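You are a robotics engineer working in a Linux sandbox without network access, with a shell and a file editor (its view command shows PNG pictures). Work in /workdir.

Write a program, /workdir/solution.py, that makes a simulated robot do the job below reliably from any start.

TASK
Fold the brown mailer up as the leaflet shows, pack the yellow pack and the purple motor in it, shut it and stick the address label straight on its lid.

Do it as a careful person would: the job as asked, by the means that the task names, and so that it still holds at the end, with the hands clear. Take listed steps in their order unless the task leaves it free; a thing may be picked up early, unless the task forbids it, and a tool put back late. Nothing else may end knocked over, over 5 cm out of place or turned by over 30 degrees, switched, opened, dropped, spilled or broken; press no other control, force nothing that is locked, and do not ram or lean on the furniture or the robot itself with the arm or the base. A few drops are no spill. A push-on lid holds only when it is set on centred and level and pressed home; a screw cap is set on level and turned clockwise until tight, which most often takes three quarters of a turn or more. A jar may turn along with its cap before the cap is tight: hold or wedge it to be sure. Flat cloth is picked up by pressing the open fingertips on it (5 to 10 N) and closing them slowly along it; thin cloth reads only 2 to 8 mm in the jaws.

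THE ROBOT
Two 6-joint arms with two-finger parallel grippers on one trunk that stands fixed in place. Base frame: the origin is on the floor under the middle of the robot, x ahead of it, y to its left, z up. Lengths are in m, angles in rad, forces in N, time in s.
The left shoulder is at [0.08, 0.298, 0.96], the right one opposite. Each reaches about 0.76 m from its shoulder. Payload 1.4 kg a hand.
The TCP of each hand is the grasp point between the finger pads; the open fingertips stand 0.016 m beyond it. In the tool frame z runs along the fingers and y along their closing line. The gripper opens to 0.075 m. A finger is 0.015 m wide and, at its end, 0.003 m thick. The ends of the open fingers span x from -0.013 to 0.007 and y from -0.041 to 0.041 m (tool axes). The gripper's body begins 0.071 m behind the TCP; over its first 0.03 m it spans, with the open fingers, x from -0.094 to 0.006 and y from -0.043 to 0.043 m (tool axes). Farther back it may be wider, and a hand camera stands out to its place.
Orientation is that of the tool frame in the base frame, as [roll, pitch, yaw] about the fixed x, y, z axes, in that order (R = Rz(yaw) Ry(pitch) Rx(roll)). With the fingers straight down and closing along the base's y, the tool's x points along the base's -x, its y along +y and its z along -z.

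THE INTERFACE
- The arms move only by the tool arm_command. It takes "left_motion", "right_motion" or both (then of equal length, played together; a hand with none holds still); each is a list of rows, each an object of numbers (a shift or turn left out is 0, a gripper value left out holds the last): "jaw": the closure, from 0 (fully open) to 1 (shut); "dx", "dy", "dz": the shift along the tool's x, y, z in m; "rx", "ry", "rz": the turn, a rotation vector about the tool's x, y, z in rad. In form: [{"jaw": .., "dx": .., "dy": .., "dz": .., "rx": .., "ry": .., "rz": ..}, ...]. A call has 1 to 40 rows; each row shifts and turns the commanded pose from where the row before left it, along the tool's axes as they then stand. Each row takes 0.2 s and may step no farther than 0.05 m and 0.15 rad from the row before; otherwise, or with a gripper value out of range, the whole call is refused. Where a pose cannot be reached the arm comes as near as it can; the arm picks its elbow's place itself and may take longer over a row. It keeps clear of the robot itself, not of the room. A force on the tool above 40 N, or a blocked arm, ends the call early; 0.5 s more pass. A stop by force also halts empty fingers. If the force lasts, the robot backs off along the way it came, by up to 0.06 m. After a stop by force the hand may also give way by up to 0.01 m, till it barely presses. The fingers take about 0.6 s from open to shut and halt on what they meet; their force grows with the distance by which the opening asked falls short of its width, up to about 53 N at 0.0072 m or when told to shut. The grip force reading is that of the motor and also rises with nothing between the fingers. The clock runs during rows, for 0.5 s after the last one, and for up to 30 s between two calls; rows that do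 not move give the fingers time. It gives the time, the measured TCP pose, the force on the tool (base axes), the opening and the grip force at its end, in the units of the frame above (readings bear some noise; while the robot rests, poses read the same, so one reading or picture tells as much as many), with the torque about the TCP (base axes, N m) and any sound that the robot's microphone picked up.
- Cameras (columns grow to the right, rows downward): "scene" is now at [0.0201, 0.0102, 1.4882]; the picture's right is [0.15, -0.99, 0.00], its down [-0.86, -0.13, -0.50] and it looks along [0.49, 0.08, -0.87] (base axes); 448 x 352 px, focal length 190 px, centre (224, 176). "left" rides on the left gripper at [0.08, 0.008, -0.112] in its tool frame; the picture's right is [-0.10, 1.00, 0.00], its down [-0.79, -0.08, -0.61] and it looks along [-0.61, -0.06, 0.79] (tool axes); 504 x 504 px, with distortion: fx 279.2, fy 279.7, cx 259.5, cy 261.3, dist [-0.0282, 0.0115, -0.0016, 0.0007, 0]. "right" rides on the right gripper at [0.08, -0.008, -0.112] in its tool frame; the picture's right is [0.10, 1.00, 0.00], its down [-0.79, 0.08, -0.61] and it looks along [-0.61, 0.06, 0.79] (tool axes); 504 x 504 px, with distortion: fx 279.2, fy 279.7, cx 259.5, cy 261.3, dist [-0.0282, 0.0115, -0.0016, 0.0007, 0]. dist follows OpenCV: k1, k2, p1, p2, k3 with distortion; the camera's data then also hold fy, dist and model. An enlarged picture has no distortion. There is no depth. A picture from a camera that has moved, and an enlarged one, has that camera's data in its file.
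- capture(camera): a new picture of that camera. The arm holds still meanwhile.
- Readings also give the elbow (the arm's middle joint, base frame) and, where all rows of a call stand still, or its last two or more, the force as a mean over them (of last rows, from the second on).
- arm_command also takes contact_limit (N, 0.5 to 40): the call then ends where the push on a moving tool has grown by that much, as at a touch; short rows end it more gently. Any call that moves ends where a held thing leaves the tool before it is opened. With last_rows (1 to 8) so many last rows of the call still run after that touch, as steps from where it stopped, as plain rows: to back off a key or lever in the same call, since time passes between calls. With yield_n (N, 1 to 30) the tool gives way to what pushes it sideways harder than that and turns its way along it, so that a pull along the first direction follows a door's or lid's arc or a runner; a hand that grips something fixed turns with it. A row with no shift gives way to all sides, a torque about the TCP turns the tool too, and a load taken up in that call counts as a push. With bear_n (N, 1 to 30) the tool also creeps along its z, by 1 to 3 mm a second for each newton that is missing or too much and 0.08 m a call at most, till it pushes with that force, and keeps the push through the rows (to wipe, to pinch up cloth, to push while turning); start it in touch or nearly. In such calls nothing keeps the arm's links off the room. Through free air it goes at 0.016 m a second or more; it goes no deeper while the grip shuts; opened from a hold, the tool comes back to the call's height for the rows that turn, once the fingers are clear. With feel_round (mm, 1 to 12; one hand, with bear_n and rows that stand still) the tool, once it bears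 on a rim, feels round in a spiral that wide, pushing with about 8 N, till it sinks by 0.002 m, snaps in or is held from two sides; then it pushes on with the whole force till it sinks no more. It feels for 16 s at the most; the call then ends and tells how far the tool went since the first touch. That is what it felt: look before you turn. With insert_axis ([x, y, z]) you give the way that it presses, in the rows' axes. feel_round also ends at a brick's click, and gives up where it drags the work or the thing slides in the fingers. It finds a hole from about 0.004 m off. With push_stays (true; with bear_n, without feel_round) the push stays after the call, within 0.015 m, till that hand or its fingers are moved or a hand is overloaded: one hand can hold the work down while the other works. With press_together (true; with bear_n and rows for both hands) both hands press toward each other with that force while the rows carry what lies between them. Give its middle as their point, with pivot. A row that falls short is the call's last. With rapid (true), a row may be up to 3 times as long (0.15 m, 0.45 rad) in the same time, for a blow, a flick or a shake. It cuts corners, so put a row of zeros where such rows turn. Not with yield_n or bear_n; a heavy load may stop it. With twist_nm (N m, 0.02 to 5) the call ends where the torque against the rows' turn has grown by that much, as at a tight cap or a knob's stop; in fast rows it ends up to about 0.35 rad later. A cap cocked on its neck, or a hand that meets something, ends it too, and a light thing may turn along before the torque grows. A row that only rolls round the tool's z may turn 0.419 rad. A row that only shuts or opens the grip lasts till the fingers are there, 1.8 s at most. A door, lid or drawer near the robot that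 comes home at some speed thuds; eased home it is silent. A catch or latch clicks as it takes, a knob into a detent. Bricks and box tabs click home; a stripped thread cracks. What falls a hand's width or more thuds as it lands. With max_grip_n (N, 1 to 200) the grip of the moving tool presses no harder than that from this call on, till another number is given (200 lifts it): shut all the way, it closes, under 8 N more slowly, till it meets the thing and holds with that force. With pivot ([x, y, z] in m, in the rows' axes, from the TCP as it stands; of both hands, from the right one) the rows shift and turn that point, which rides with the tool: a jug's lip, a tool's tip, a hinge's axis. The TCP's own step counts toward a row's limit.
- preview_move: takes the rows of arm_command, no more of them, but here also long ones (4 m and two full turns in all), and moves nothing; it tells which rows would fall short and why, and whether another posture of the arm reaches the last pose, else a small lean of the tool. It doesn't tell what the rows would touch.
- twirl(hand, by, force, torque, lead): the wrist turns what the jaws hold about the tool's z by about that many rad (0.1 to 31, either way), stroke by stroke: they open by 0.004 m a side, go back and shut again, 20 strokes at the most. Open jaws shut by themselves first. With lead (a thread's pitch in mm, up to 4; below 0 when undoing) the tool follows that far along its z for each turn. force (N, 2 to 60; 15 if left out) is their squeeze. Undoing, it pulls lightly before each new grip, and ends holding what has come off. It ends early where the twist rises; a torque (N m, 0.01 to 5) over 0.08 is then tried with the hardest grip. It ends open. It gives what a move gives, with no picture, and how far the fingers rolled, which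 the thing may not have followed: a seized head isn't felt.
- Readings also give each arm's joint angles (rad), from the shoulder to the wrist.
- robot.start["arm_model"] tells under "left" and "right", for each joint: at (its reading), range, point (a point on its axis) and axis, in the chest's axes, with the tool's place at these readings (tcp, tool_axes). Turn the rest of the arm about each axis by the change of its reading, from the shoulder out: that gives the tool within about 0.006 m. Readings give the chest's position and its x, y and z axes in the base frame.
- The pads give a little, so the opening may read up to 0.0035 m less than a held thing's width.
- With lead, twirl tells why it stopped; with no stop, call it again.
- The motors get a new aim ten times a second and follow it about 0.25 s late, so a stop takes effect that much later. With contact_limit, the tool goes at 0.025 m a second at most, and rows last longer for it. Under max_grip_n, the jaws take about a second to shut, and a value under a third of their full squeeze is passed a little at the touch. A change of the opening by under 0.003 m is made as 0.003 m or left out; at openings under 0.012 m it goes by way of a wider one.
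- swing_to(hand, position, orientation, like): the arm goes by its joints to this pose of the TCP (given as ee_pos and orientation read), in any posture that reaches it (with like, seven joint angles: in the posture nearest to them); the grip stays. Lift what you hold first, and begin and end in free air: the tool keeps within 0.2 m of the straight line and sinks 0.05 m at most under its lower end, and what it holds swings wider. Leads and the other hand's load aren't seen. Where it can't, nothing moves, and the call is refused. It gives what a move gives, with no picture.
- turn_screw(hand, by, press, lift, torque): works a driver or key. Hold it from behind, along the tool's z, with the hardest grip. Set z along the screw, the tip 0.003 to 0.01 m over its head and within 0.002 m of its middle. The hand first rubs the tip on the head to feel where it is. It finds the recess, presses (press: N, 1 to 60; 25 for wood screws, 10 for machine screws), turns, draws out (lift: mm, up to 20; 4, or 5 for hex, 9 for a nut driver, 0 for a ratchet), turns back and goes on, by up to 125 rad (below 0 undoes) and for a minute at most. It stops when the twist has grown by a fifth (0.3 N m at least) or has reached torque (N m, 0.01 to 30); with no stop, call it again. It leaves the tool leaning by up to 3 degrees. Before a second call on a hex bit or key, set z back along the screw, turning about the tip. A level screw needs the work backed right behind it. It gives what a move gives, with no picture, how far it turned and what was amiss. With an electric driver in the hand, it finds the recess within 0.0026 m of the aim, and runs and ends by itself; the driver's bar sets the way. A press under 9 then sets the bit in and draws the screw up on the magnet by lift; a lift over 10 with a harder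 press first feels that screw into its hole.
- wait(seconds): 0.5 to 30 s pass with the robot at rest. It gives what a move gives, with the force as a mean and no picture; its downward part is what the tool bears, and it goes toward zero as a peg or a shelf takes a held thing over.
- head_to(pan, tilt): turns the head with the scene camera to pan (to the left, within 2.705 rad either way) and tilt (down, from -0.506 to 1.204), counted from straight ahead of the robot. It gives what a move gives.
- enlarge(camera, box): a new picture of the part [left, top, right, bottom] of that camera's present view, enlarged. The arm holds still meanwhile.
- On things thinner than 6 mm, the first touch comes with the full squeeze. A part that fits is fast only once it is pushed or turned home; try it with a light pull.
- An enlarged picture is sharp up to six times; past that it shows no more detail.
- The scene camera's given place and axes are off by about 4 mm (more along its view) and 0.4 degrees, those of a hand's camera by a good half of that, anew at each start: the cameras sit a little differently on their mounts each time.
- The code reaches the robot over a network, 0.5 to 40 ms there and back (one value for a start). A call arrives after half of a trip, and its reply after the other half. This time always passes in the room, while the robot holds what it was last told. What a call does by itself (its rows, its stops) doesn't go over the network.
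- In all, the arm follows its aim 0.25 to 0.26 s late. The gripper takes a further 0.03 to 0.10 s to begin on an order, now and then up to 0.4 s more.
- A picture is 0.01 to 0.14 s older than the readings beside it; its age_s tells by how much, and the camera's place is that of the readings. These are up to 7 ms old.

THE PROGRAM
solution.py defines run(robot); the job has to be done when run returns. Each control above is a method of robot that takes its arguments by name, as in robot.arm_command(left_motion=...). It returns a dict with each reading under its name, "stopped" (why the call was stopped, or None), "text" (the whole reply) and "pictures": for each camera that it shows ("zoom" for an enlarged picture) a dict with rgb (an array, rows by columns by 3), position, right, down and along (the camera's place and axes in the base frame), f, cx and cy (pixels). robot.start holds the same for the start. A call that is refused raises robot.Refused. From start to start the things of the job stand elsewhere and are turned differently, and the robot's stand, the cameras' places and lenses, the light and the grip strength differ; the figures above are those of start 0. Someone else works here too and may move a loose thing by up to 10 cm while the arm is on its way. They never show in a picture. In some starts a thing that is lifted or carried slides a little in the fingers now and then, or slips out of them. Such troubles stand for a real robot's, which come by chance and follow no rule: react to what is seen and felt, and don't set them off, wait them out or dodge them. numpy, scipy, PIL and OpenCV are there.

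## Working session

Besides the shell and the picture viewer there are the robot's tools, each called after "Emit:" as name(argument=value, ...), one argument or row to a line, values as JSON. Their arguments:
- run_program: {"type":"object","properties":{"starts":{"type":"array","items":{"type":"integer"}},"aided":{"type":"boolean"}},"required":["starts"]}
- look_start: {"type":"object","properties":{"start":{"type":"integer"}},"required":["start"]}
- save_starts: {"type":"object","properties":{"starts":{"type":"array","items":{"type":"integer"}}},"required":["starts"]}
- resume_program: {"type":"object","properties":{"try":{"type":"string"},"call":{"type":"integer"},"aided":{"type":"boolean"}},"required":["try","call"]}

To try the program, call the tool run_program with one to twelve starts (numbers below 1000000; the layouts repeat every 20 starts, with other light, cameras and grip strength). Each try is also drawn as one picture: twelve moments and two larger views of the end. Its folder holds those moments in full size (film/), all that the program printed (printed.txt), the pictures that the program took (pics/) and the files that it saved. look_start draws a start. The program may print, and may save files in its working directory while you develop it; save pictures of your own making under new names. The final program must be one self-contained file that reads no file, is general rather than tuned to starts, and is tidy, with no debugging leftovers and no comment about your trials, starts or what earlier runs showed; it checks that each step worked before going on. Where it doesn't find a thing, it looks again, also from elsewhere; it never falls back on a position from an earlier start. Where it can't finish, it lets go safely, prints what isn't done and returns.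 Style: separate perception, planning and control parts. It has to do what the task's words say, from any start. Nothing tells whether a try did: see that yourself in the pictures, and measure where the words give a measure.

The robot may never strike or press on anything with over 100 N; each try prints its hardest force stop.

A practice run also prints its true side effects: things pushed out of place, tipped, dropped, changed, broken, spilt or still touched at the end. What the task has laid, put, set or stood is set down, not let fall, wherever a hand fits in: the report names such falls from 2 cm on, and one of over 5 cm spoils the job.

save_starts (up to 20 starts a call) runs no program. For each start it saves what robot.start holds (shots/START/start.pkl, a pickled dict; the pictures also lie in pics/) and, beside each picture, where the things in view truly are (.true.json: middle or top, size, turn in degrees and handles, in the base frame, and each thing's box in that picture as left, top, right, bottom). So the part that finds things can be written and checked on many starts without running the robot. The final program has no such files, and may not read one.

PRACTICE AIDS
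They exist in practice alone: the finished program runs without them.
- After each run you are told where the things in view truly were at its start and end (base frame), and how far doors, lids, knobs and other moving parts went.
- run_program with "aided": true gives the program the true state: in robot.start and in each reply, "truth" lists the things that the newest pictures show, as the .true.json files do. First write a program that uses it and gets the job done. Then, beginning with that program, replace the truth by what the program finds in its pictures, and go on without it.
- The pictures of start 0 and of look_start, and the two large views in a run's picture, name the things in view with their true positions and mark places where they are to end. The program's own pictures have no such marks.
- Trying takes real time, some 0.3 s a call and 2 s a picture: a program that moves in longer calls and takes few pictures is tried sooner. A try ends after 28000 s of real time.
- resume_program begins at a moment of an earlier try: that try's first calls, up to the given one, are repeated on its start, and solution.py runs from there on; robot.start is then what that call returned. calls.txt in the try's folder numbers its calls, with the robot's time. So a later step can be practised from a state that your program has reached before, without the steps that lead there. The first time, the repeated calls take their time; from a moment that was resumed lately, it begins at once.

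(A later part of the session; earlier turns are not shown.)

```bash
cd /workdir && cat src/a_geom.py src/b_arm.py src/c_box.py
```

```text
import numpy as np
import cv2
from scipy.ndimage import map_coordinates
from scipy.optimize import least_squares
from scipy.spatial.transform import Rotation

HANDS = ("left", "right")
X, Y, Z = np.eye(3)
rad = np.radians


# ======================================================================================
# Geometry
# ======================================================================================
def other_than(hand):
    return HANDS[hand == "left"]


def unit(v):
    v = np.asarray(v, float)
    return v / np.linalg.norm(v)


def cross(a, b):
    return np.array([a[1] * b[2] - a[2] * b[1], a[2] * b[0] - a[0] * b[2], a[0] * b[1] - a[1] * b[0]])


def rot(turn):
    """Rotation matrix of a rotation vector, or of a stack of them."""
    turn = np.asarray(turn, float)
    return cv2.Rodrigues(turn)[0] if turn.ndim == 1 else Rotation.from_rotvec(turn).as_matrix()


def rotvec(R):
    w = 0.5 * np.array([R[2, 1] - R[1, 2], R[0, 2] - R[2, 0], R[1, 0] - R[0, 1]])
    s, c = np.sqrt(w @ w), 0.5 * (R[0, 0] + R[1, 1] + R[2, 2] - 1)
    if c < -0.9:
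        return Rotation.from_matrix(R).as_rotvec()
    return w if s < 1e-9 else w * np.arctan2(s, c) / s


def dot(a, b):
    return (a * b).sum(-1)


def vec(x, y, z):
    return np.stack(np.broadcast_arrays(x, y, z), -1).astype(float)


def turned(R, v):
    return (R @ np.asarray(v, float)[..., None])[..., 0]


def pose(p=(0, 0, 0), R=np.eye(3)):
    """A 4 x 4 pose, or a stack of them."""
    T = np.zeros(np.broadcast_shapes(np.shape(p)[:-1], np.shape(R)[:-2]) + (4, 4))
    T[..., :3, :3], T[..., :3, 3], T[..., 3, 3] = R, p, 1
    return T


def twist(x):
    """Pose of a shift followed by a rotation vector."""
    return pose(x[:3], rot(x[3:6]))


def inv(T):
    R = np.swapaxes(T[..., :3, :3], -1, -2)
    return pose(-turned(R, T[..., :3, 3]), R)


def apply(T, P):
    """Points carried by a pose; a stack of poses gives a stack of point sets."""
    P = np.asarray(P, float)
    if P.ndim == 1:
        return T[..., :3, :3] @ P + T[..., :3, 3]
    return P @ np.swapaxes(T[..., :3, :3], -1, -2) + T[..., None, :3, 3]


def turn_about(point, turn):
    R = rot(turn)
    return pose(point - turned(R, point), R)


def shifted(T, d):
    return pose(T[..., :3, 3] + d, T[..., :3, :3])


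def blend(A, B, s, point=(0, 0, 0)):
    """The pose a share s of the way from A to B, with the given tool point going straight."""
    R = A[:3, :3] @ rot(s * rotvec(A[:3, :3].T @ B[:3, :3]))
    return pose((1 - s) * apply(A, point) + s * apply(B, point) - R @ point, R)


def axes(z, x=None, y=None):
    """Tool axes with the fingers along z and the tool's x (or y) as near as can be to the given way."""
    z = unit(z)
    x = cross(y, z) if x is None else np.asarray(x, float)
    x = unit(x - z * (x @ z))
    return np.column_stack([x, cross(z, x), z])


def wrap(a):
    return (a + np.pi) % (2 * np.pi) - np.pi


def yaw_of(T):
    return np.arctan2(T[1, 0], T[0, 0])


def sin(degrees):
    return np.sin(rad(degrees))


def cos(degrees):
    return np.cos(rad(degrees))


def aim(heading, tilt, roll):
    """Tool axes, fingers down: the tool's x toward `roll`, then the tips swung toward `heading` (degrees)."""
    upright = np.stack([vec(cos(roll), sin(roll), 0), vec(sin(roll), -cos(roll), 0), vec(0, 0, -1 + 0 * roll)], -1)
    return rot(vec(sin(heading) * rad(tilt), -cos(heading) * rad(tilt), 0)) @ upright


DOWN = aim(0, 0, 180)


# ======================================================================================
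# Arm model
# ======================================================================================
JOINTS = [0, 1, 3, 4, 5, 6]
SHOULDER_OUT, UPPER_ARM, FOREARM, FOREARM_BEND, WRIST = 0.02, 0.264, 0.2522, 0.2402, 0.074
TCP_FROM_WRIST = np.array([0.044, 0, 0.1663])
LINK_MASS = np.array([0, 1.4, 1.0, 0.45, 0.4, 0.75])
JOINT_FLEX = rad([0, 0.05, 0.06, 0.4, 0.6, 0.3])      # rad per N m, beyond the encoders
JOINT_STIFFNESS = np.array([80.0, 80.0, 80.0, 10.0, 10.0, 10.0])


class Arm:
    """Kinematics of one arm: as its motors read it, and as it truly stands after calibration.

    All methods take one pose or set of joint angles, or a stack of them."""

    def __init__(self, start, hand):
        model = start["arm_model"][hand]
        self.hand, self.side = hand, 1.0 if hand == "left" else -1.0
        self.range = np.array(model["range"])[JOINTS]
        self.base = np.r_[model["point"][0][:2], model["point"][1][2]] + start["chest position"]
        self.set_errors(np.zeros(18))

    def set_errors(self, x):
        """x: six joint offsets, the twist of the arm's foot and that of its camera on the mount."""
        self.errors = np.array(x)
        foot = pose(self.base - 0.041 * Z)
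        self.offset, self.foot, self.mount = self.errors[:6], foot @ twist(x[6:12]) @ inv(foot), twist(x[12:18])

    def chain(self, q):
        """Tool pose, joint points and joint axes at these joint angles."""
        q, s = np.moveaxis(np.asarray(q, float), -1, 0)[..., None], self.side
        out = np.cos(q[0]) * X - s * np.sin(q[0]) * Y
        across = np.cross(Z, out)
        along = lambda pitch: np.sin(pitch) * out + np.cos(pitch) * Z
        shoulder = self.base + SHOULDER_OUT * out
        elbow = shoulder + UPPER_ARM * along(q[1])
        knuckle = elbow + FOREARM * along(q[1] + q[2] - FOREARM_BEND)
        ahead, below = along(q[1] + q[2] + q[3]), along(q[1] + q[2] + q[3] + np.pi / 2)
        wrist = knuckle + WRIST * ahead
        z = np.sin(q[4]) * ahead - s * np.cos(q[4]) * across
        x = np.cos(q[5]) * below - s * np.sin(q[5]) * np.cross(z, below)
        R = np.stack([x, np.cross(z, x), z], -1)
        points = np.stack([self.base + 0 * out, shoulder, elbow, knuckle, wrist, wrist], -2)
        spins = np.stack([0 * out - s * Z, across, across, across, -s * below, -s * z], -2)
        return pose(wrist + R @ TCP_FROM_WRIST, R), points, spins

    def solve(self, T):
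        """Joint angles of the bare chain for a pose; out of reach, the elbow's lies under its range."""
        s, x, z = self.side, T[..., :3, 0], T[..., :3, 2]
        wrist = T[..., :3, 3] - T[..., :3, :3] @ TCP_FROM_WRIST - self.base
        yaw = np.arctan2(wrist[..., 1], wrist[..., 0])
        out = np.cos(yaw)[..., None] * X + np.sin(yaw)[..., None] * Y
        pitch = np.arctan2(-z[..., 2], dot(z, out)) + np.pi / 2
        pitch = np.where(pitch < 0, pitch + 2 * np.pi, pitch)
        below = np.cos(pitch)[..., None] * out - np.sin(pitch)[..., None] * Z
        r, h = dot(wrist, out) - SHOULDER_OUT - WRIST * np.sin(pitch), wrist[..., 2] - WRIST * np.cos(pitch)
        c = (r * r + h * h - UPPER_ARM ** 2 - FOREARM ** 2) / (2 * UPPER_ARM * FOREARM)
        bend = np.arccos(np.clip(c, -1, 1))
        q1 = np.arctan2(r, h) - np.arctan2(FOREARM * np.sin(bend), UPPER_ARM + FOREARM * np.cos(bend))
        q2 = bend + FOREARM_BEND - np.maximum(c - 1, 0) * 10
        return np.stack([-s * yaw, q1, q2, pitch - q1 - q2, np.arccos(np.clip(-s * dot(z, np.cross(Z, out)), -1, 1)),
                         np.arctan2(-s * dot(x, np.cross(z, below)), dot(x, below))], -1)

    def sag(self, q):
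        """How far the links' weight bends each joint beyond its reading."""
        T, P, A = self.chain(q)
        com = np.concatenate([P[..., :1, :], (P[..., 1:5, :] + P[..., 2:, :]) / 2,
                              (T @ [-0.044, 0, -0.09, 1])[..., None, :3]], -2)
        beyond = np.triu(np.ones((6, 6))) * LINK_MASS
        lever = beyond @ com - beyond.sum(1)[:, None] * P
        return JOINT_FLEX * 9.81 * (A[..., 1] * lever[..., 0] - A[..., 0] * lever[..., 1])

    def true_pose(self, q):
        return self.foot @ self.chain(q + self.offset + self.sag(q))[0]

    def joints_for(self, T):
        """Motor readings at which the tool truly stands at T."""
        q = self.solve(inv(self.foot) @ T) - self.offset
        return q - self.sag(q - self.sag(q))

    def slack(self, q):
        """How far, in rad, these joint angles lie inside the range in which the arm works well."""
        low = np.maximum(self.range[:, 0], [-2, -0.15, 0.55, -2, 0.3, -3])
        high = np.minimum(self.range[:, 1], [2, 2, 2.8, 2, np.pi - 0.3, 3])
        return np.minimum(q - low, high - q).min(-1)

    def torques(self, q, force, point):
        """Joint torques with which the tool pushes with this force at a tool point."""
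        T, P, A = self.chain(q + self.offset)
        reach = (turned(T[..., :3, :3], point) + T[..., :3, 3])[..., None, :] - P
        return turned(np.cross(A, reach), force)

    def lead(self, q, force, point):
        """How far the motors' aim must lead for such a push."""
        return self.torques(q, force, point) * (1 / JOINT_STIFFNESS + JOINT_FLEX)


# ======================================================================================
# The mailer: its panels, in the frame of its base (x to the right, y to the lid, z up)
# ======================================================================================
CARD = 0.003
BACK_CREASE = np.array([0, 0.0515, 0])
HINGES = {"base": None, "front": ("base", (0, -0.0515, 0), -X), "back": ("base", (0, 0.0515, 0), X),
          "lid": ("back", (0, 0.1165, 0), X), "tuck": ("lid", (0, 0.216, 0), X)}


def both_halves(half):
    return np.array(half + [(-u, v) for u, v in half[::-1]])


OUTLINES = {"base": both_halves([(0.083, -0.0515), (0.083, 0.0515)]),
            "front": both_halves([(0.080, -0.1165), (0.080, -0.0515)]),
            "back": both_halves([(0.080, 0.0515), (0.080, 0.1165)]),
            "lid": both_halves([(0.0724, 0.1165), (0.0724, 0.216)]),
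            "tuck": both_halves([(0.068, 0.216), (0.067, 0.255), (0.062, 0.269), (0.050, 0.275)])}
EAR = np.array([(0.080, 0.0545), (0.1272, 0.0545), (0.1272, 0.099), (0.103, 0.1135), (0.080, 0.1135)])
for side, tag in ((-1, "L"), (1, "R")):
    for name, parent, crease, outline in (
            ("front_ear", "front", 0.080, EAR * (1, -1)), ("back_ear", "back", 0.080, EAR),
            ("outer", "base", 0.083, [(0.083, -0.053), (0.148, -0.053), (0.148, 0.053), (0.083, 0.053)]),
            ("top", "outer" + tag, 0.148, [(0.148, -0.049), (0.155, -0.049), (0.155, 0.049), (0.148, 0.049)]),
            ("inner", "top" + tag, 0.155, [(0.155, -0.049), (0.2182, -0.0455), (0.2182, 0.0455), (0.155, 0.049)]),
            ("wing", "lid", 0.0724, [(0.0724, 0.118), (0.095, 0.124), (0.115, 0.140), (0.128, 0.162), (0.128, 0.19),
                                     (0.0724, 0.209)])):
        HINGES[name + tag] = (parent, (side * crease, 0, 0), -side * Y)
        OUTLINES[name + tag] = np.array(outline) * (side, 1)


def panel_pose(name, angles):
    """Carries points of the flat blank to where they lie on this panel at these fold angles (degrees)."""
    if name == "base":
        return np.eye(4)
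    parent, point, axis = HINGES[name]
    return panel_pose(parent, angles) @ turn_about(np.array(point), axis * rad(angles.get(name, 0.0)))


def beyond(outline, P):
    """How far points lie outside a convex outline; inside it, less than zero."""
    edge = np.roll(outline, -1, 0) - outline
    normal = np.c_[edge[:, 1], -edge[:, 0]] / np.linalg.norm(edge, axis=1)[:, None]
    normal *= np.sign(dot(normal, outline - outline.mean(0)))[:, None]
    return (P[..., :2] @ normal.T - dot(normal, outline)).max(-1)


def spread_over(outline, gap=0.009):
    """Points along the rim of a panel and over its face."""
    rim = [np.linspace(a, b, int(np.linalg.norm(b - a) / gap) + 1, endpoint=False)
           for a, b in zip(outline, np.roll(outline, -1, 0))]
    grid = np.stack(np.meshgrid(*[np.arange(a, b, 1.6 * gap) for a, b in zip(outline.min(0), outline.max(0))]), -1)
    P = np.vstack(rim + [grid[beyond(outline, grid) < -0.006]])
    return np.c_[P, np.zeros(len(P))]


PANEL_POINTS = {name: spread_over(outline) for name, outline in OUTLINES.items()}
```

```bash
cd /workdir && cat src/d_clear.py src/e_plan.py
```

```text
# ======================================================================================
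# Planning: room for the arms
# ======================================================================================
TIP = np.array([0, 0, 0.016])
FULL_OPENING, FINGER_END, FINGER_LENGTH, FINGER_SPREAD, FINGER_WEDGE = 0.075, 0.003, 0.087, 0.93, 0.30
# Balls that cover the wrist and the forearm: how far along the link from the knuckle, how far off it, radius.
WRIST_BALLS = np.array([(0.076, -0.004, 0.032), (0.069, 0.077, 0.03), (0.04, 0.045, 0.028)])
FOREARM_BALLS = np.array([(-0.005, 0, 0.046), (0.04, 0.012, 0.037), (0.088, 0.028, 0.052), (0.14, 0.03, 0.046),
                          (0.19, 0.02, 0.048), (0.243, 0.019, 0.072)])
BALL_RADIUS = np.r_[WRIST_BALLS[:, 2], FOREARM_BALLS[:, 2]]
TRUNK_FRONT, TRUNK_TOP = 0.17, 0.865
PLENTY, WANTED_ROOM = 0.03, 0.02


def hand_room(P, opening, tips_may_touch=True):
    """Room between points (in the tool frame) and the hand."""
    P = P.astype(np.float32)
    x, y, s = P[..., 0], np.abs(P[..., 1]), 0.016 - P[..., 2]
    across = y - np.float32(opening / 2)
    finger = np.maximum(np.maximum(np.maximum(-s, s - FINGER_LENGTH), x - 0.007),
                        np.maximum((-0.01 - FINGER_SPREAD * s - x) * 0.73,
                                   np.maximum((across - FINGER_END - FINGER_WEDGE * s) * 0.96, -across)))
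    if tips_may_touch:
        finger += np.clip(0.014 - 0.3 * s, 0, 0.014) * (1 + np.maximum(finger, 0) / 0.004)
    body = np.maximum(np.maximum(np.abs(x + 0.044) - 0.05, y - 0.044), np.abs(s - 0.102) - 0.015)
    housing = np.maximum(np.hypot(x + 0.044, y) - 0.032, np.abs(s - 0.16) - 0.05)
    camera = np.sqrt((x - 0.082) ** 2 + y * y + (s - 0.132) ** 2) - 0.026
    stalk = np.maximum(np.hypot(y, s - 0.136) - 0.012, np.abs(x - 0.03) - 0.05)
    return np.minimum(np.minimum(finger, body), np.minimum(np.minimum(housing, camera), stalk))


def finger_corners(opening, s):
    """The outer corners of both fingers, s behind their ends."""
    return [(0.007 - k * (0.017 + FINGER_SPREAD * s), sign * (opening / 2 + FINGER_END + FINGER_WEDGE * s), 0.016 - s)
            for k in (0, 1) for sign in (-1, 1)]


def hand_points(opening):
    """Points on the surface of a hand, in the tool frame."""
    P = [p for s in (0, 0.02, 0.04, 0.06, 0.08) for p in finger_corners(opening, s)]
    P += [(x, y, z) for x in (-0.094, -0.044, 0.006) for y in (-0.044, 0, 0.044) for z in (-0.071, -0.101)]
    P += [(0.032 * cos(a) - 0.044, 0.032 * sin(a), z) for a in range(0, 360, 60) for z in (-0.13, -0.17)]
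    P += [(0.082 + 0.017 * a, 0.02 * b, -0.116 + 0.017 * c) for a in (-1, 1) for b in (-1, 1) for c in (-1, 1)]
    return np.array(P + [(0.02, 0, -0.12), (0.05, 0, -0.12)])


class Limb:
    """An arm and its hand at a stack of joint angles: where it truly is, or where the robot takes it to be."""

    def __init__(self, arm, q, opening, truly=True):
        self.q, self.opening = q, opening
        foot = arm.foot if truly else np.eye(4)
        T, P, A = arm.chain(q + arm.offset * truly)
        self.T = foot @ T
        elbow, knuckle, wrist, across = P[:, 2], P[:, 3], P[:, 4], A[:, 1]
        ahead, back = (wrist - knuckle) / WRIST, (elbow - knuckle) / FOREARM
        self.balls = apply(foot, knuckle[:, None] + np.hstack([
            WRIST_BALLS[:, :2] @ np.stack([ahead, np.cross(ahead, across)], 1),
            FOREARM_BALLS[:, :2] @ np.stack([back, np.cross(across, back)], 1)]))
        self.points = apply(self.T, hand_points(opening))

    def room_to_points(self, P, tips_may_touch=True):
        if not len(P):
            return np.full(len(self.q), PLENTY)
        balls = self.balls
        apart = dot(balls, balls)[..., None] - 2 * balls @ P.T + dot(P, P)
        return np.minimum(hand_room(apply(inv(self.T), P), self.opening, tips_may_touch).min(-1),
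                          (np.sqrt(np.abs(apart.min(-1))) - BALL_RADIUS).min(-1))

    def room_to_floor(self, z):
        tips = np.clip(0.02 - 0.4 * (TIP[2] - hand_points(self.opening)[:, 2]), 0, 1)
        return np.minimum((self.points[..., 2] + tips).min(-1), (self.balls[..., 2] - BALL_RADIUS).min(-1)) - z

    def room_to_trunk(self):
        away = lambda P: np.hypot(np.maximum(P[..., 0] - TRUNK_FRONT, 0), np.maximum(P[..., 2] - TRUNK_TOP, 0))
        return np.minimum(away(self.points).min(-1), (away(self.balls) - BALL_RADIUS)[:, :5].min(-1))

    def room_to_limb(self, other):
        apart = self.balls[:, :, None] - other.balls[:, None]
        room = [(np.sqrt(dot(apart, apart)) - BALL_RADIUS - BALL_RADIUS[:, None]).min((1, 2))]
        for a, b in ((self, other), (other, self)):
            into = inv(a.T)
            room += [hand_room(apply(into, b.points), a.opening, False).min(-1) + 0.004,
                     (hand_room(apply(into, b.balls), a.opening, False) - BALL_RADIUS).min(-1)]
        return np.min(room, 0) - 0.002

    def pierces(self, panel, outline):
        """Whether a finger goes through the panel that lies at this pose."""
        into = inv(panel) @ self.T
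        a, b = (apply(into, finger_corners(self.opening, s)) for s in (0.012, FINGER_LENGTH))
        share = a[..., 2] / (a[..., 2] - b[..., 2] + 1e-12)
        return ((share > 0) & (share < 1) & (beyond(outline, a + share[..., None] * (b - a)) < -0.002)).any(-1)


def block_points(T, size, gap=0.016):
    """Points on the sides and the top of a block whose middle is at pose T."""
    grid = np.stack(np.meshgrid(*[np.linspace(-0.5, 0.5, int(s / gap) + 2) for s in size]), -1).reshape(-1, 3)
    return apply(T, grid[(np.abs(grid[:, :2]).max(1) > 0.499) | (grid[:, 2] > 0.499)] * size)


class Scene:
    """What is known of the workplace: the mailer's pose and fold angles, and the blocks around it."""

    def __init__(self, box, angles, blocks, floor):
        self.box, self.blocks, self.floor = box, dict(blocks), floor
        self.angles = {**dict.fromkeys(HINGES, 0.0), **angles}

    def but(self, box=None, **angles):
        return Scene(self.box if box is None else box, {**self.angles, **angles}, self.blocks, self.floor)

    def laid_flat(self):
        """The scene once the base, if it stands tipped about its back crease, is pressed down."""
        level = pose(np.r_[apply(self.box, BACK_CREASE)[:2], self.floor], rot(Z * yaw_of(self.box)))
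        return self.but(level @ pose(-BACK_CREASE))

    def panel(self, name):
        return self.box @ panel_pose(name, self.angles)

    def room(self, limb, touched=(), tips_may_touch=True):
        """Room of a limb to all but the other arm; the fingers may lie against the touched things."""
        room = np.minimum(limb.room_to_floor(self.floor), limb.room_to_trunk())
        near, apart = [np.zeros((0, 3))], [np.zeros((0, 3))]
        for name, P in PANEL_POINTS.items():
            panel = self.panel(name)
            P = apply(panel, P)
            P = P[P[:, 2] > self.floor + 0.004]
            (near if name in touched else apart).append(P)
            if len(P) and name not in touched:
                room = np.where(limb.pierces(panel, OUTLINES[name]), np.minimum(room, -0.005), room)
        apart += [block_points(*block) for name, block in self.blocks.items() if name not in touched]
        room = np.minimum(room, limb.room_to_points(np.vstack(apart), tips_may_touch))
        return np.minimum(room, limb.room_to_points(np.vstack(near)) + 0.012)


# ======================================================================================
# Planning: hand poses for a piece of work, and routes between them
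# ======================================================================================
class Way:
    """A place for a point of the tool, the tool's axes, the jaws' opening and the push, in the base frame."""

    def __init__(self, T, opening=0.0, point=TIP, force=(0, 0, 0)):
        self.T, self.opening, self.point, self.force = T, opening, np.asarray(point, float), np.asarray(force, float)

    def pushing(self, force):
        return Way(self.T, self.opening, self.point, force)

    def opened(self, opening):
        return Way(self.T, opening, self.point, self.force)

    def moved(self, shift):
        return Way(shifted(self.T, shift), self.opening, self.point)

    def backed(self, distance):
        return self.moved(-distance * self.T[..., :3, 2])


def way(frame, place, R, opening=0.0, point=TIP, force=(0, 0, 0)):
    """A Way that is given in another frame."""
    return Way(frame @ pose(np.asarray(place) - turned(R, point), R), opening, point, turned(frame[..., :3, :3], force))


class Stage:
    """One moment of a piece of work: the scene then, the hands' ways and what their fingers touch.

    The hands come here in rows of `step`; with a pause (s) they rest here, and `check` tells whether all is well."""

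    def __init__(self, scene, ways, touched, step=0.02, pause=None, check=None, weighed=True):
        self.scene, self.ways, self.touched = scene, ways, touched
        self.step, self.pause, self.check, self.weighed = step, pause, check, weighed


class Script:
    """The stages of a piece of work for a working and a holding hand; what is not given anew stays as it is."""

    def __init__(self, hand, scene, touched=(), held=()):
        self.hand, self.scene, self.ways, self.stages = hand, scene, {}, []
        self.touched = {hand: touched, other_than(hand): held}

    def add(self, work=None, hold=None, scene=None, **manner):
        given = {self.hand: work, other_than(self.hand): hold}
        self.ways = {**self.ways, **{hand: w for hand, w in given.items() if w}}
        self.scene = scene or self.scene
        self.stages.append(Stage(self.scene, self.ways, self.touched, **manner))

    def via(self, *given, **manner):
        """A stage that lies so near to others that its room need not be looked at."""
        self.add(*given, weighed=False, **manner)


def leeway(arms, stages, cost, limit=np.inf):
    """For each candidate: the least room (m) that the arms have in these stages, and its cost with that of the
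    tight places added. Candidates whose cost passes the limit are given up."""
    count, joints, stages = len(cost), {}, [stage for stage in stages if stage.weighed]
    least, cost = np.full(count, PLENTY), cost.copy()

    def weigh(which, room):
        least[which] = np.minimum(least[which], room)
        cost[which] += np.maximum(WANTED_ROOM - room, 0) ** 3 / WANTED_ROOM ** 2

    for stage in stages:
        for hand, w in stage.ways.items():
            if w not in joints:
                arm = arms[hand]
                q = np.broadcast_to(arm.solve(inv(arm.foot) @ w.T) - arm.offset, (count, 6))
                joints[w] = [q, q + arm.lead(q, w.force, w.point) if w.force.any() else q]
                weigh(slice(None), 0.004 + 0.08 * np.min([arm.slack(q) for q in joints[w]], 0))
    limit = min(limit, np.sort(cost)[:300][-1])
    for stage in stages:
        alive = np.flatnonzero(cost <= limit)
        if not len(alive):
            break
        limbs = {hand: [Limb(arms[hand], q[alive], w.opening, truly) for q, truly in zip(joints[w], (True, False))]
                 for hand, w in stage.ways.items()}
        for hand, (true, aimed) in limbs.items():
            weigh(alive, np.minimum(stage.scene.room(true, stage.touched[hand]), aimed.room_to_trunk()))
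        if len(limbs) == 2:
            weigh(alive, np.min([a.room_to_limb(b) for a, b in zip(limbs["left"], limbs["right"])], 0))
    return least, np.where(cost <= limit, cost, cost + 1)


def choose(arms, script_of, ranges, dislike=None, seed=0, rounds=16, count=160, kept=16):
    """Breeds values in these ranges at which the script leaves the arms room: gives them, that room and the cost."""
    rng = np.random.default_rng(seed)
    low, high = np.array(list(ranges.values()), float).T
    values = rng.uniform(low, high, (1200, len(low)))
    best = np.zeros((0, len(low) + 2))
    for turn in range(rounds):
        given = dict(zip(ranges, values.T))
        least, cost = leeway(arms, script_of(**given).stages, np.zeros(len(values)) + (dislike(**given) if dislike else 0),
                             best[-1, -1] if turn else np.inf)
        best = np.vstack([best, np.c_[values, least, cost]])
        best = best[np.argsort(best[:, -1])[:kept]]
        a, b, c = best[rng.integers(kept, size=(3, count)), :-2]
        step = rng.normal(size=a.shape) * (high - low) * 10 ** rng.uniform(-1.7, -0.5, (count, 1))
        values = a + (b - c) * rng.uniform(-0.4, 0.6, (count, 1)).clip(0) + step * (rng.uniform(size=a.shape) < 0.35)
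        values = np.clip(values, low, high)
    return dict(zip(ranges, best[0])), best[0, -2], best[0, -1]


JOINT_REACH = np.array([0.45, 0.45, 0.4, 0.3, 0.22, 0.15])     # m of hand travel per rad, roughly


def joint_line(a, b, step=0.025):
    return np.linspace(a, b, int(np.linalg.norm((b - a) * JOINT_REACH) / step) + 2)


def route(arm, scene, start, goal, opening, other, load=None):
    """Joint angles that lead from start to goal clear of the scene and the other limb, or None."""
    def room(q):
        limb = Limb(arm, q, opening)
        least = np.minimum(scene.room(limb, tips_may_touch=False), limb.room_to_limb(other))
        return np.minimum(least, limb.points[..., 2].min(-1) - scene.floor - (load or 0))

    ends = room(np.array([start, goal]))

    def free(q):
        wanted = 0.02
        for end, there in zip((start, goal), ends):
            wanted = np.minimum(wanted, there - 0.002 + 0.12 * np.linalg.norm((q - end) * JOINT_REACH, axis=1))
        return room(q) >= wanted

    def joined(a, b):
        return free(joint_line(a, b)).all()

    if joined(start, goal):
        return [goal]
    rng = np.random.default_rng(0)
    trees = [[[start]], [[goal]]]
    for spread in (0.08, 0.12, 0.16, 0.2, 0.25, 0.3):
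        vias = start + rng.uniform(size=(400, 1)) * (goal - start) + rng.normal(size=(400, 6)) * spread / JOINT_REACH / 2
        vias = vias[arm.slack(vias) > 0.05]
        vias = vias[free(vias)]
        detour = sum(np.linalg.norm((vias - end) * JOINT_REACH, axis=1) for end in (start, goal))
        for via in vias[np.argsort(detour)][:25]:
            paths = []
            for tree in trees:
                nearest = sorted(tree[1:], key=lambda path: np.linalg.norm((path[-1] - via) * JOINT_REACH))[:2]
                paths.append(next((path + [via] for path in tree[:1] + nearest if joined(path[-1], via)), None))
                tree += [paths[-1]] if paths[-1] else []
            if all(paths):
                return paths[0][1:] + paths[1][-2::-1]
    return None
```

```bash
cd /workdir && cat src/f_ctrl.py src/g_moves.py
```

```text
# ======================================================================================
# Control: moving the hands
# ======================================================================================
class Trouble(Exception):
    """A step did not go as planned."""


class Hands:
    """Turns ways into the robot's rows, allowing for the arms' errors and softness."""

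    def __init__(self, robot, arms):
        self.robot, self.arms, self.reading = robot, arms, robot.start
        self.commanded, self.way, self.bias = {}, {}, {}
        for hand in HANDS:
            self.take_as_it_stands(hand, self.opening(hand))

    def call(self, control, **arguments):
        reply = getattr(self.robot, control)(**arguments)
        if "left_ee_pos" in reply:
            self.reading = reply
        return reply

    def joints(self, hand):
        return np.array(self.reading[hand + "_joint angles"])[JOINTS]

    def opening(self, hand):
        return float(self.reading[hand + "_opening"])

    def pose(self, hand):
        arm, q, w = self.arms[hand], self.joints(hand), self.way.get(hand)
        return arm.true_pose(q - JOINT_FLEX * arm.torques(q, w.force, w.point) if w else q)

    def limb(self, hand):
        return Limb(self.arms[hand], self.joints(hand)[None], self.opening(hand))

    def miss(self, hand):
        """From where the tool's working point should be to where it is."""
        w = self.way[hand]
        return apply(self.pose(hand), w.point) - apply(w.T, w.point)

    def take_as_it_stands(self, hand, opening):
        turn = Rotation.from_euler("xyz", self.reading[hand + "_orientation"]).as_matrix()
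        self.commanded[hand] = pose(self.reading[hand + "_ee_pos"], turn)
        self.way[hand], self.bias[hand] = Way(self.pose(hand), opening), np.zeros(3)

    def _row(self, hand, q, opening):
        if self.arms[hand].slack(q) < -0.05:
            raise Trouble(f"the {hand} hand cannot reach")
        step = inv(self.commanded[hand]) @ self.arms[hand].chain(q)[0]
        step = np.r_[step[:3, 3], rotvec(step[:3, :3])]
        step *= min(1, 0.049 / (np.linalg.norm(step[:3]) + 1e-9), 0.148 / (np.linalg.norm(step[3:]) + 1e-9))
        self.commanded[hand] = self.commanded[hand] @ twist(step)
        return dict(zip(("dx", "dy", "dz", "rx", "ry", "rz"), step.tolist()),
                    jaw=float(np.clip(1 - opening / FULL_OPENING, 0, 1)))

    def _play(self, rows, **options):
        count = max(map(len, rows.values()))
        for first in range(0, count, 40):
            reply = self.call("arm_command", **options, **{
                hand + "_motion": (own + [{}] * count)[first:min(first + 40, count)] for hand, own in rows.items()})
            if reply["stopped"] or "out of reach" in reply["text"]:
                for hand in rows:
                    self.take_as_it_stands(hand, self.way[hand].opening)
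                raise Trouble(reply["stopped"] or reply["text"].split("out of reach")[1][:150])

    def follow(self, legs, **options):
        """Takes the hands through legs, each a way for every hand that moves and the length of a row."""
        rows = {hand: [] for ways, _ in legs for hand in ways}
        before = dict(self.commanded), dict(self.way)
        try:
            for ways, step in legs:
                count = max(self._rows_needed(self.way[hand], w, step) for hand, w in ways.items())
                for hand in rows:
                    arm, a, b = self.arms[hand], self.way[hand], ways.get(hand, self.way[hand])
                    for share in np.arange(1, count + 1) / count:
                        q = arm.joints_for(shifted(blend(a.T, b.T, share, b.point), self.bias[hand]))
                        lead = (1 - share) * arm.lead(q, a.force, a.point) + share * arm.lead(q, b.force, b.point)
                        rows[hand].append(self._row(hand, q + lead, b.opening))
                    self.way[hand] = b
        except Trouble:
            self.commanded, self.way = before
            raise
        self._play(rows, **options)

    def go(self, hand, *ways, step=0.02, **options):
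        self.follow([({hand: w}, step) for w in ways], **options)

    def wait(self, seconds):
        self.call("wait", seconds=seconds)

    @staticmethod
    def _rows_needed(a, b, step):
        return int(np.ceil(max(0.5, np.linalg.norm(apply(a.T, b.point) - apply(b.T, b.point)) / step,
                               np.linalg.norm(a.T[:3, 3] - b.T[:3, 3]) / 0.035, np.linalg.norm(a.force - b.force) / 3,
                               np.linalg.norm(rotvec(a.T[:3, :3].T @ b.T[:3, :3])) / 0.12,
                               abs(a.opening - b.opening) / 0.02) - 1e-6))

    def settle(self, hand, within=0.001):
        """In free air: aims past the way by what the joints' friction leaves."""
        for _ in range(3):
            miss = self.miss(hand)
            if np.linalg.norm(miss) < within or np.linalg.norm(self.bias[hand]) > 0.008:
                return
            self.bias[hand] = self.bias[hand] - np.clip(miss, -0.004, 0.004)
            self.go(hand, self.way[hand])

    def _joint_path(self, hand, goal, scene, other, load):
        """Joint angles, a row apart, that take a hand to a way through free air."""
        arm = self.arms[hand]
        q, there = arm.solve(self.commanded[hand]), arm.joints_for(goal.T)
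        vias = route(arm, scene, q, there, goal.opening, other, load) if arm.slack(there) > -0.04 else None
        if vias is None:
            return None
        path = []
        for via in vias:
            T = arm.chain(np.linspace(q, via, 100))[0]
            steps = inv(T[:-1]) @ T[1:]
            rows = np.r_[0, np.cumsum(np.maximum(np.linalg.norm(steps[:, :3, 3], axis=1) / 0.047,
                                                 Rotation.from_matrix(steps[:, :3, :3]).magnitude() / 0.143))]
            shares = np.interp(np.linspace(0, rows[-1], int(rows[-1]) + 2), rows, np.linspace(0, 1, 100))[1:]
            path += [q + share * (via - q) for share in shares]
            q = via
        return np.array(path + [there])

    def travel(self, goals, scene, load=None):
        """Takes hands to their ways through free air: together where they keep apart, else one by one."""
        for order in (list(goals), list(goals)[::-1]):
            limbs, paths = {hand: self.limb(hand) for hand in HANDS}, {}
            for hand in order:
                paths[hand] = self._joint_path(hand, goals[hand], scene, limbs[other_than(hand)], load)
                if paths[hand] is None:
                    break
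                limbs[hand] = Limb(self.arms[hand], paths[hand][-1:], goals[hand].opening)
            else:
                break
        else:
            raise Trouble("no free route for the " + " and ".join(goals) + " hand")
        delay = 0
        while len(order) == 2 and delay < len(paths[order[0]]):
            time = np.arange(max(len(paths[order[0]]), len(paths[order[1]]) + delay))
            a, b = (Limb(self.arms[hand], paths[hand][np.clip(time - late, 0, len(paths[hand]) - 1)], FULL_OPENING)
                    for hand, late in zip(order, (0, delay)))
            room = a.room_to_limb(b)
            if room.min() >= min(0.03, room[0] - 0.002, room[-1] - 0.002):
                break
            delay += 3
        rows = {hand: [{}] * late + [self._row(hand, q, goals[hand].opening) for q in paths[hand]]
                for hand, late in zip(order, (0, delay))}
        for hand in goals:
            self.way[hand], self.bias[hand] = goals[hand], np.zeros(3)
        self._play(rows)


# ======================================================================================
# Planning: the ways of the fingertips, in the frame of the mailer
# ======================================================================================
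TIP_HALF_WIDTH = 0.007
SET_SHARE = 0.56           # of the angle at which a crease is held for some seconds, it keeps this share
SHUT_FINGERS = np.array([p for s in np.arange(0, 0.081, 0.005) for p in finger_corners(0, s)]) - TIP
LID_AND_WINGS = both_halves([(0.126, 0.11), (0.126, 0.28)])
FRONT_AND_EARS = both_halves([(0.127, -0.1165), (0.127, -0.05)])


def tip_reach(R, direction, opening=0.0):
    """How far the fingertips stand out from their middle in a direction."""
    return TIP_HALF_WIDTH * np.abs(dot(R[..., 0], direction)) + (opening / 2 + FINGER_END) * np.abs(dot(R[..., 1], direction))


def pad(R, opening, direction):
    """The end of the pad that faces in this direction."""
    return vec(0, -np.sign(dot(R[..., 1], direction)) * opening / 2, TIP[2])


def straddling(box, u, v, heading, tilt, opening=0.06):
    """Both fingertips set on the flat card, apart, so that it can neither slide nor turn."""
    R = aim(heading, tilt, heading + 180)
    return way(box, vec(u, v, CARD / 2 + tip_reach(R, Z)), R, opening)


def scooping(box, hinge, outward, length, angle, R, opening, squeeze=0.0, lift=0.0, depth=0.0):
    """A pad against the free edge of a panel that has risen by this angle; it is carried by friction."""
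    along, normal = cos(angle) * outward + sin(angle) * Z, cos(angle) * Z - sin(angle) * outward
    point = pad(R, opening, -outward) - vec(0, 0, depth)
    height = tip_reach(R, Z) - CARD / 2
    return way(box, hinge + length * along + height[..., None] * Z, R, opening, point, lift * normal - squeeze * along)


def sweeping(frame, outline, u, v, R, push=0.0):
    """Shut fingers with the axes R (base frame) against the outer face of a panel that lies at this frame."""
    R = frame[:3, :3].T @ R
    P = vec(u, v, 0)[..., None, :] + SHUT_FINGERS @ np.swapaxes(R, -1, -2)
    off = (P[..., 2] - np.maximum(beyond(outline, P), 0)).max(-1) + CARD / 2
    return way(frame, vec(u, v, -off), R, force=vec(0, 0, push))


def pinching(frame, place, heading, flip, opening=0.0):
    """The jaws round a panel that lies at this frame, the fingers pointing along `heading` in its plane."""
    z = vec(cos(heading), sin(heading), 0)
    y = (np.sign(flip) + 0 * heading)[..., None] * Z
    return way(frame, place, np.stack([np.cross(y, z), y, z], -1), opening)


def leaning(across, lean):
    """Tool axes with the jaws closing along u: the tips swung toward +u by `across`, and toward +v by `lean`."""
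    return rot(vec(0, -rad(across), 0)) @ aim(90, lean, -90)


def between(first, last, share):
    return [a + share * (b - a) for a, b in zip(first, last)]
```

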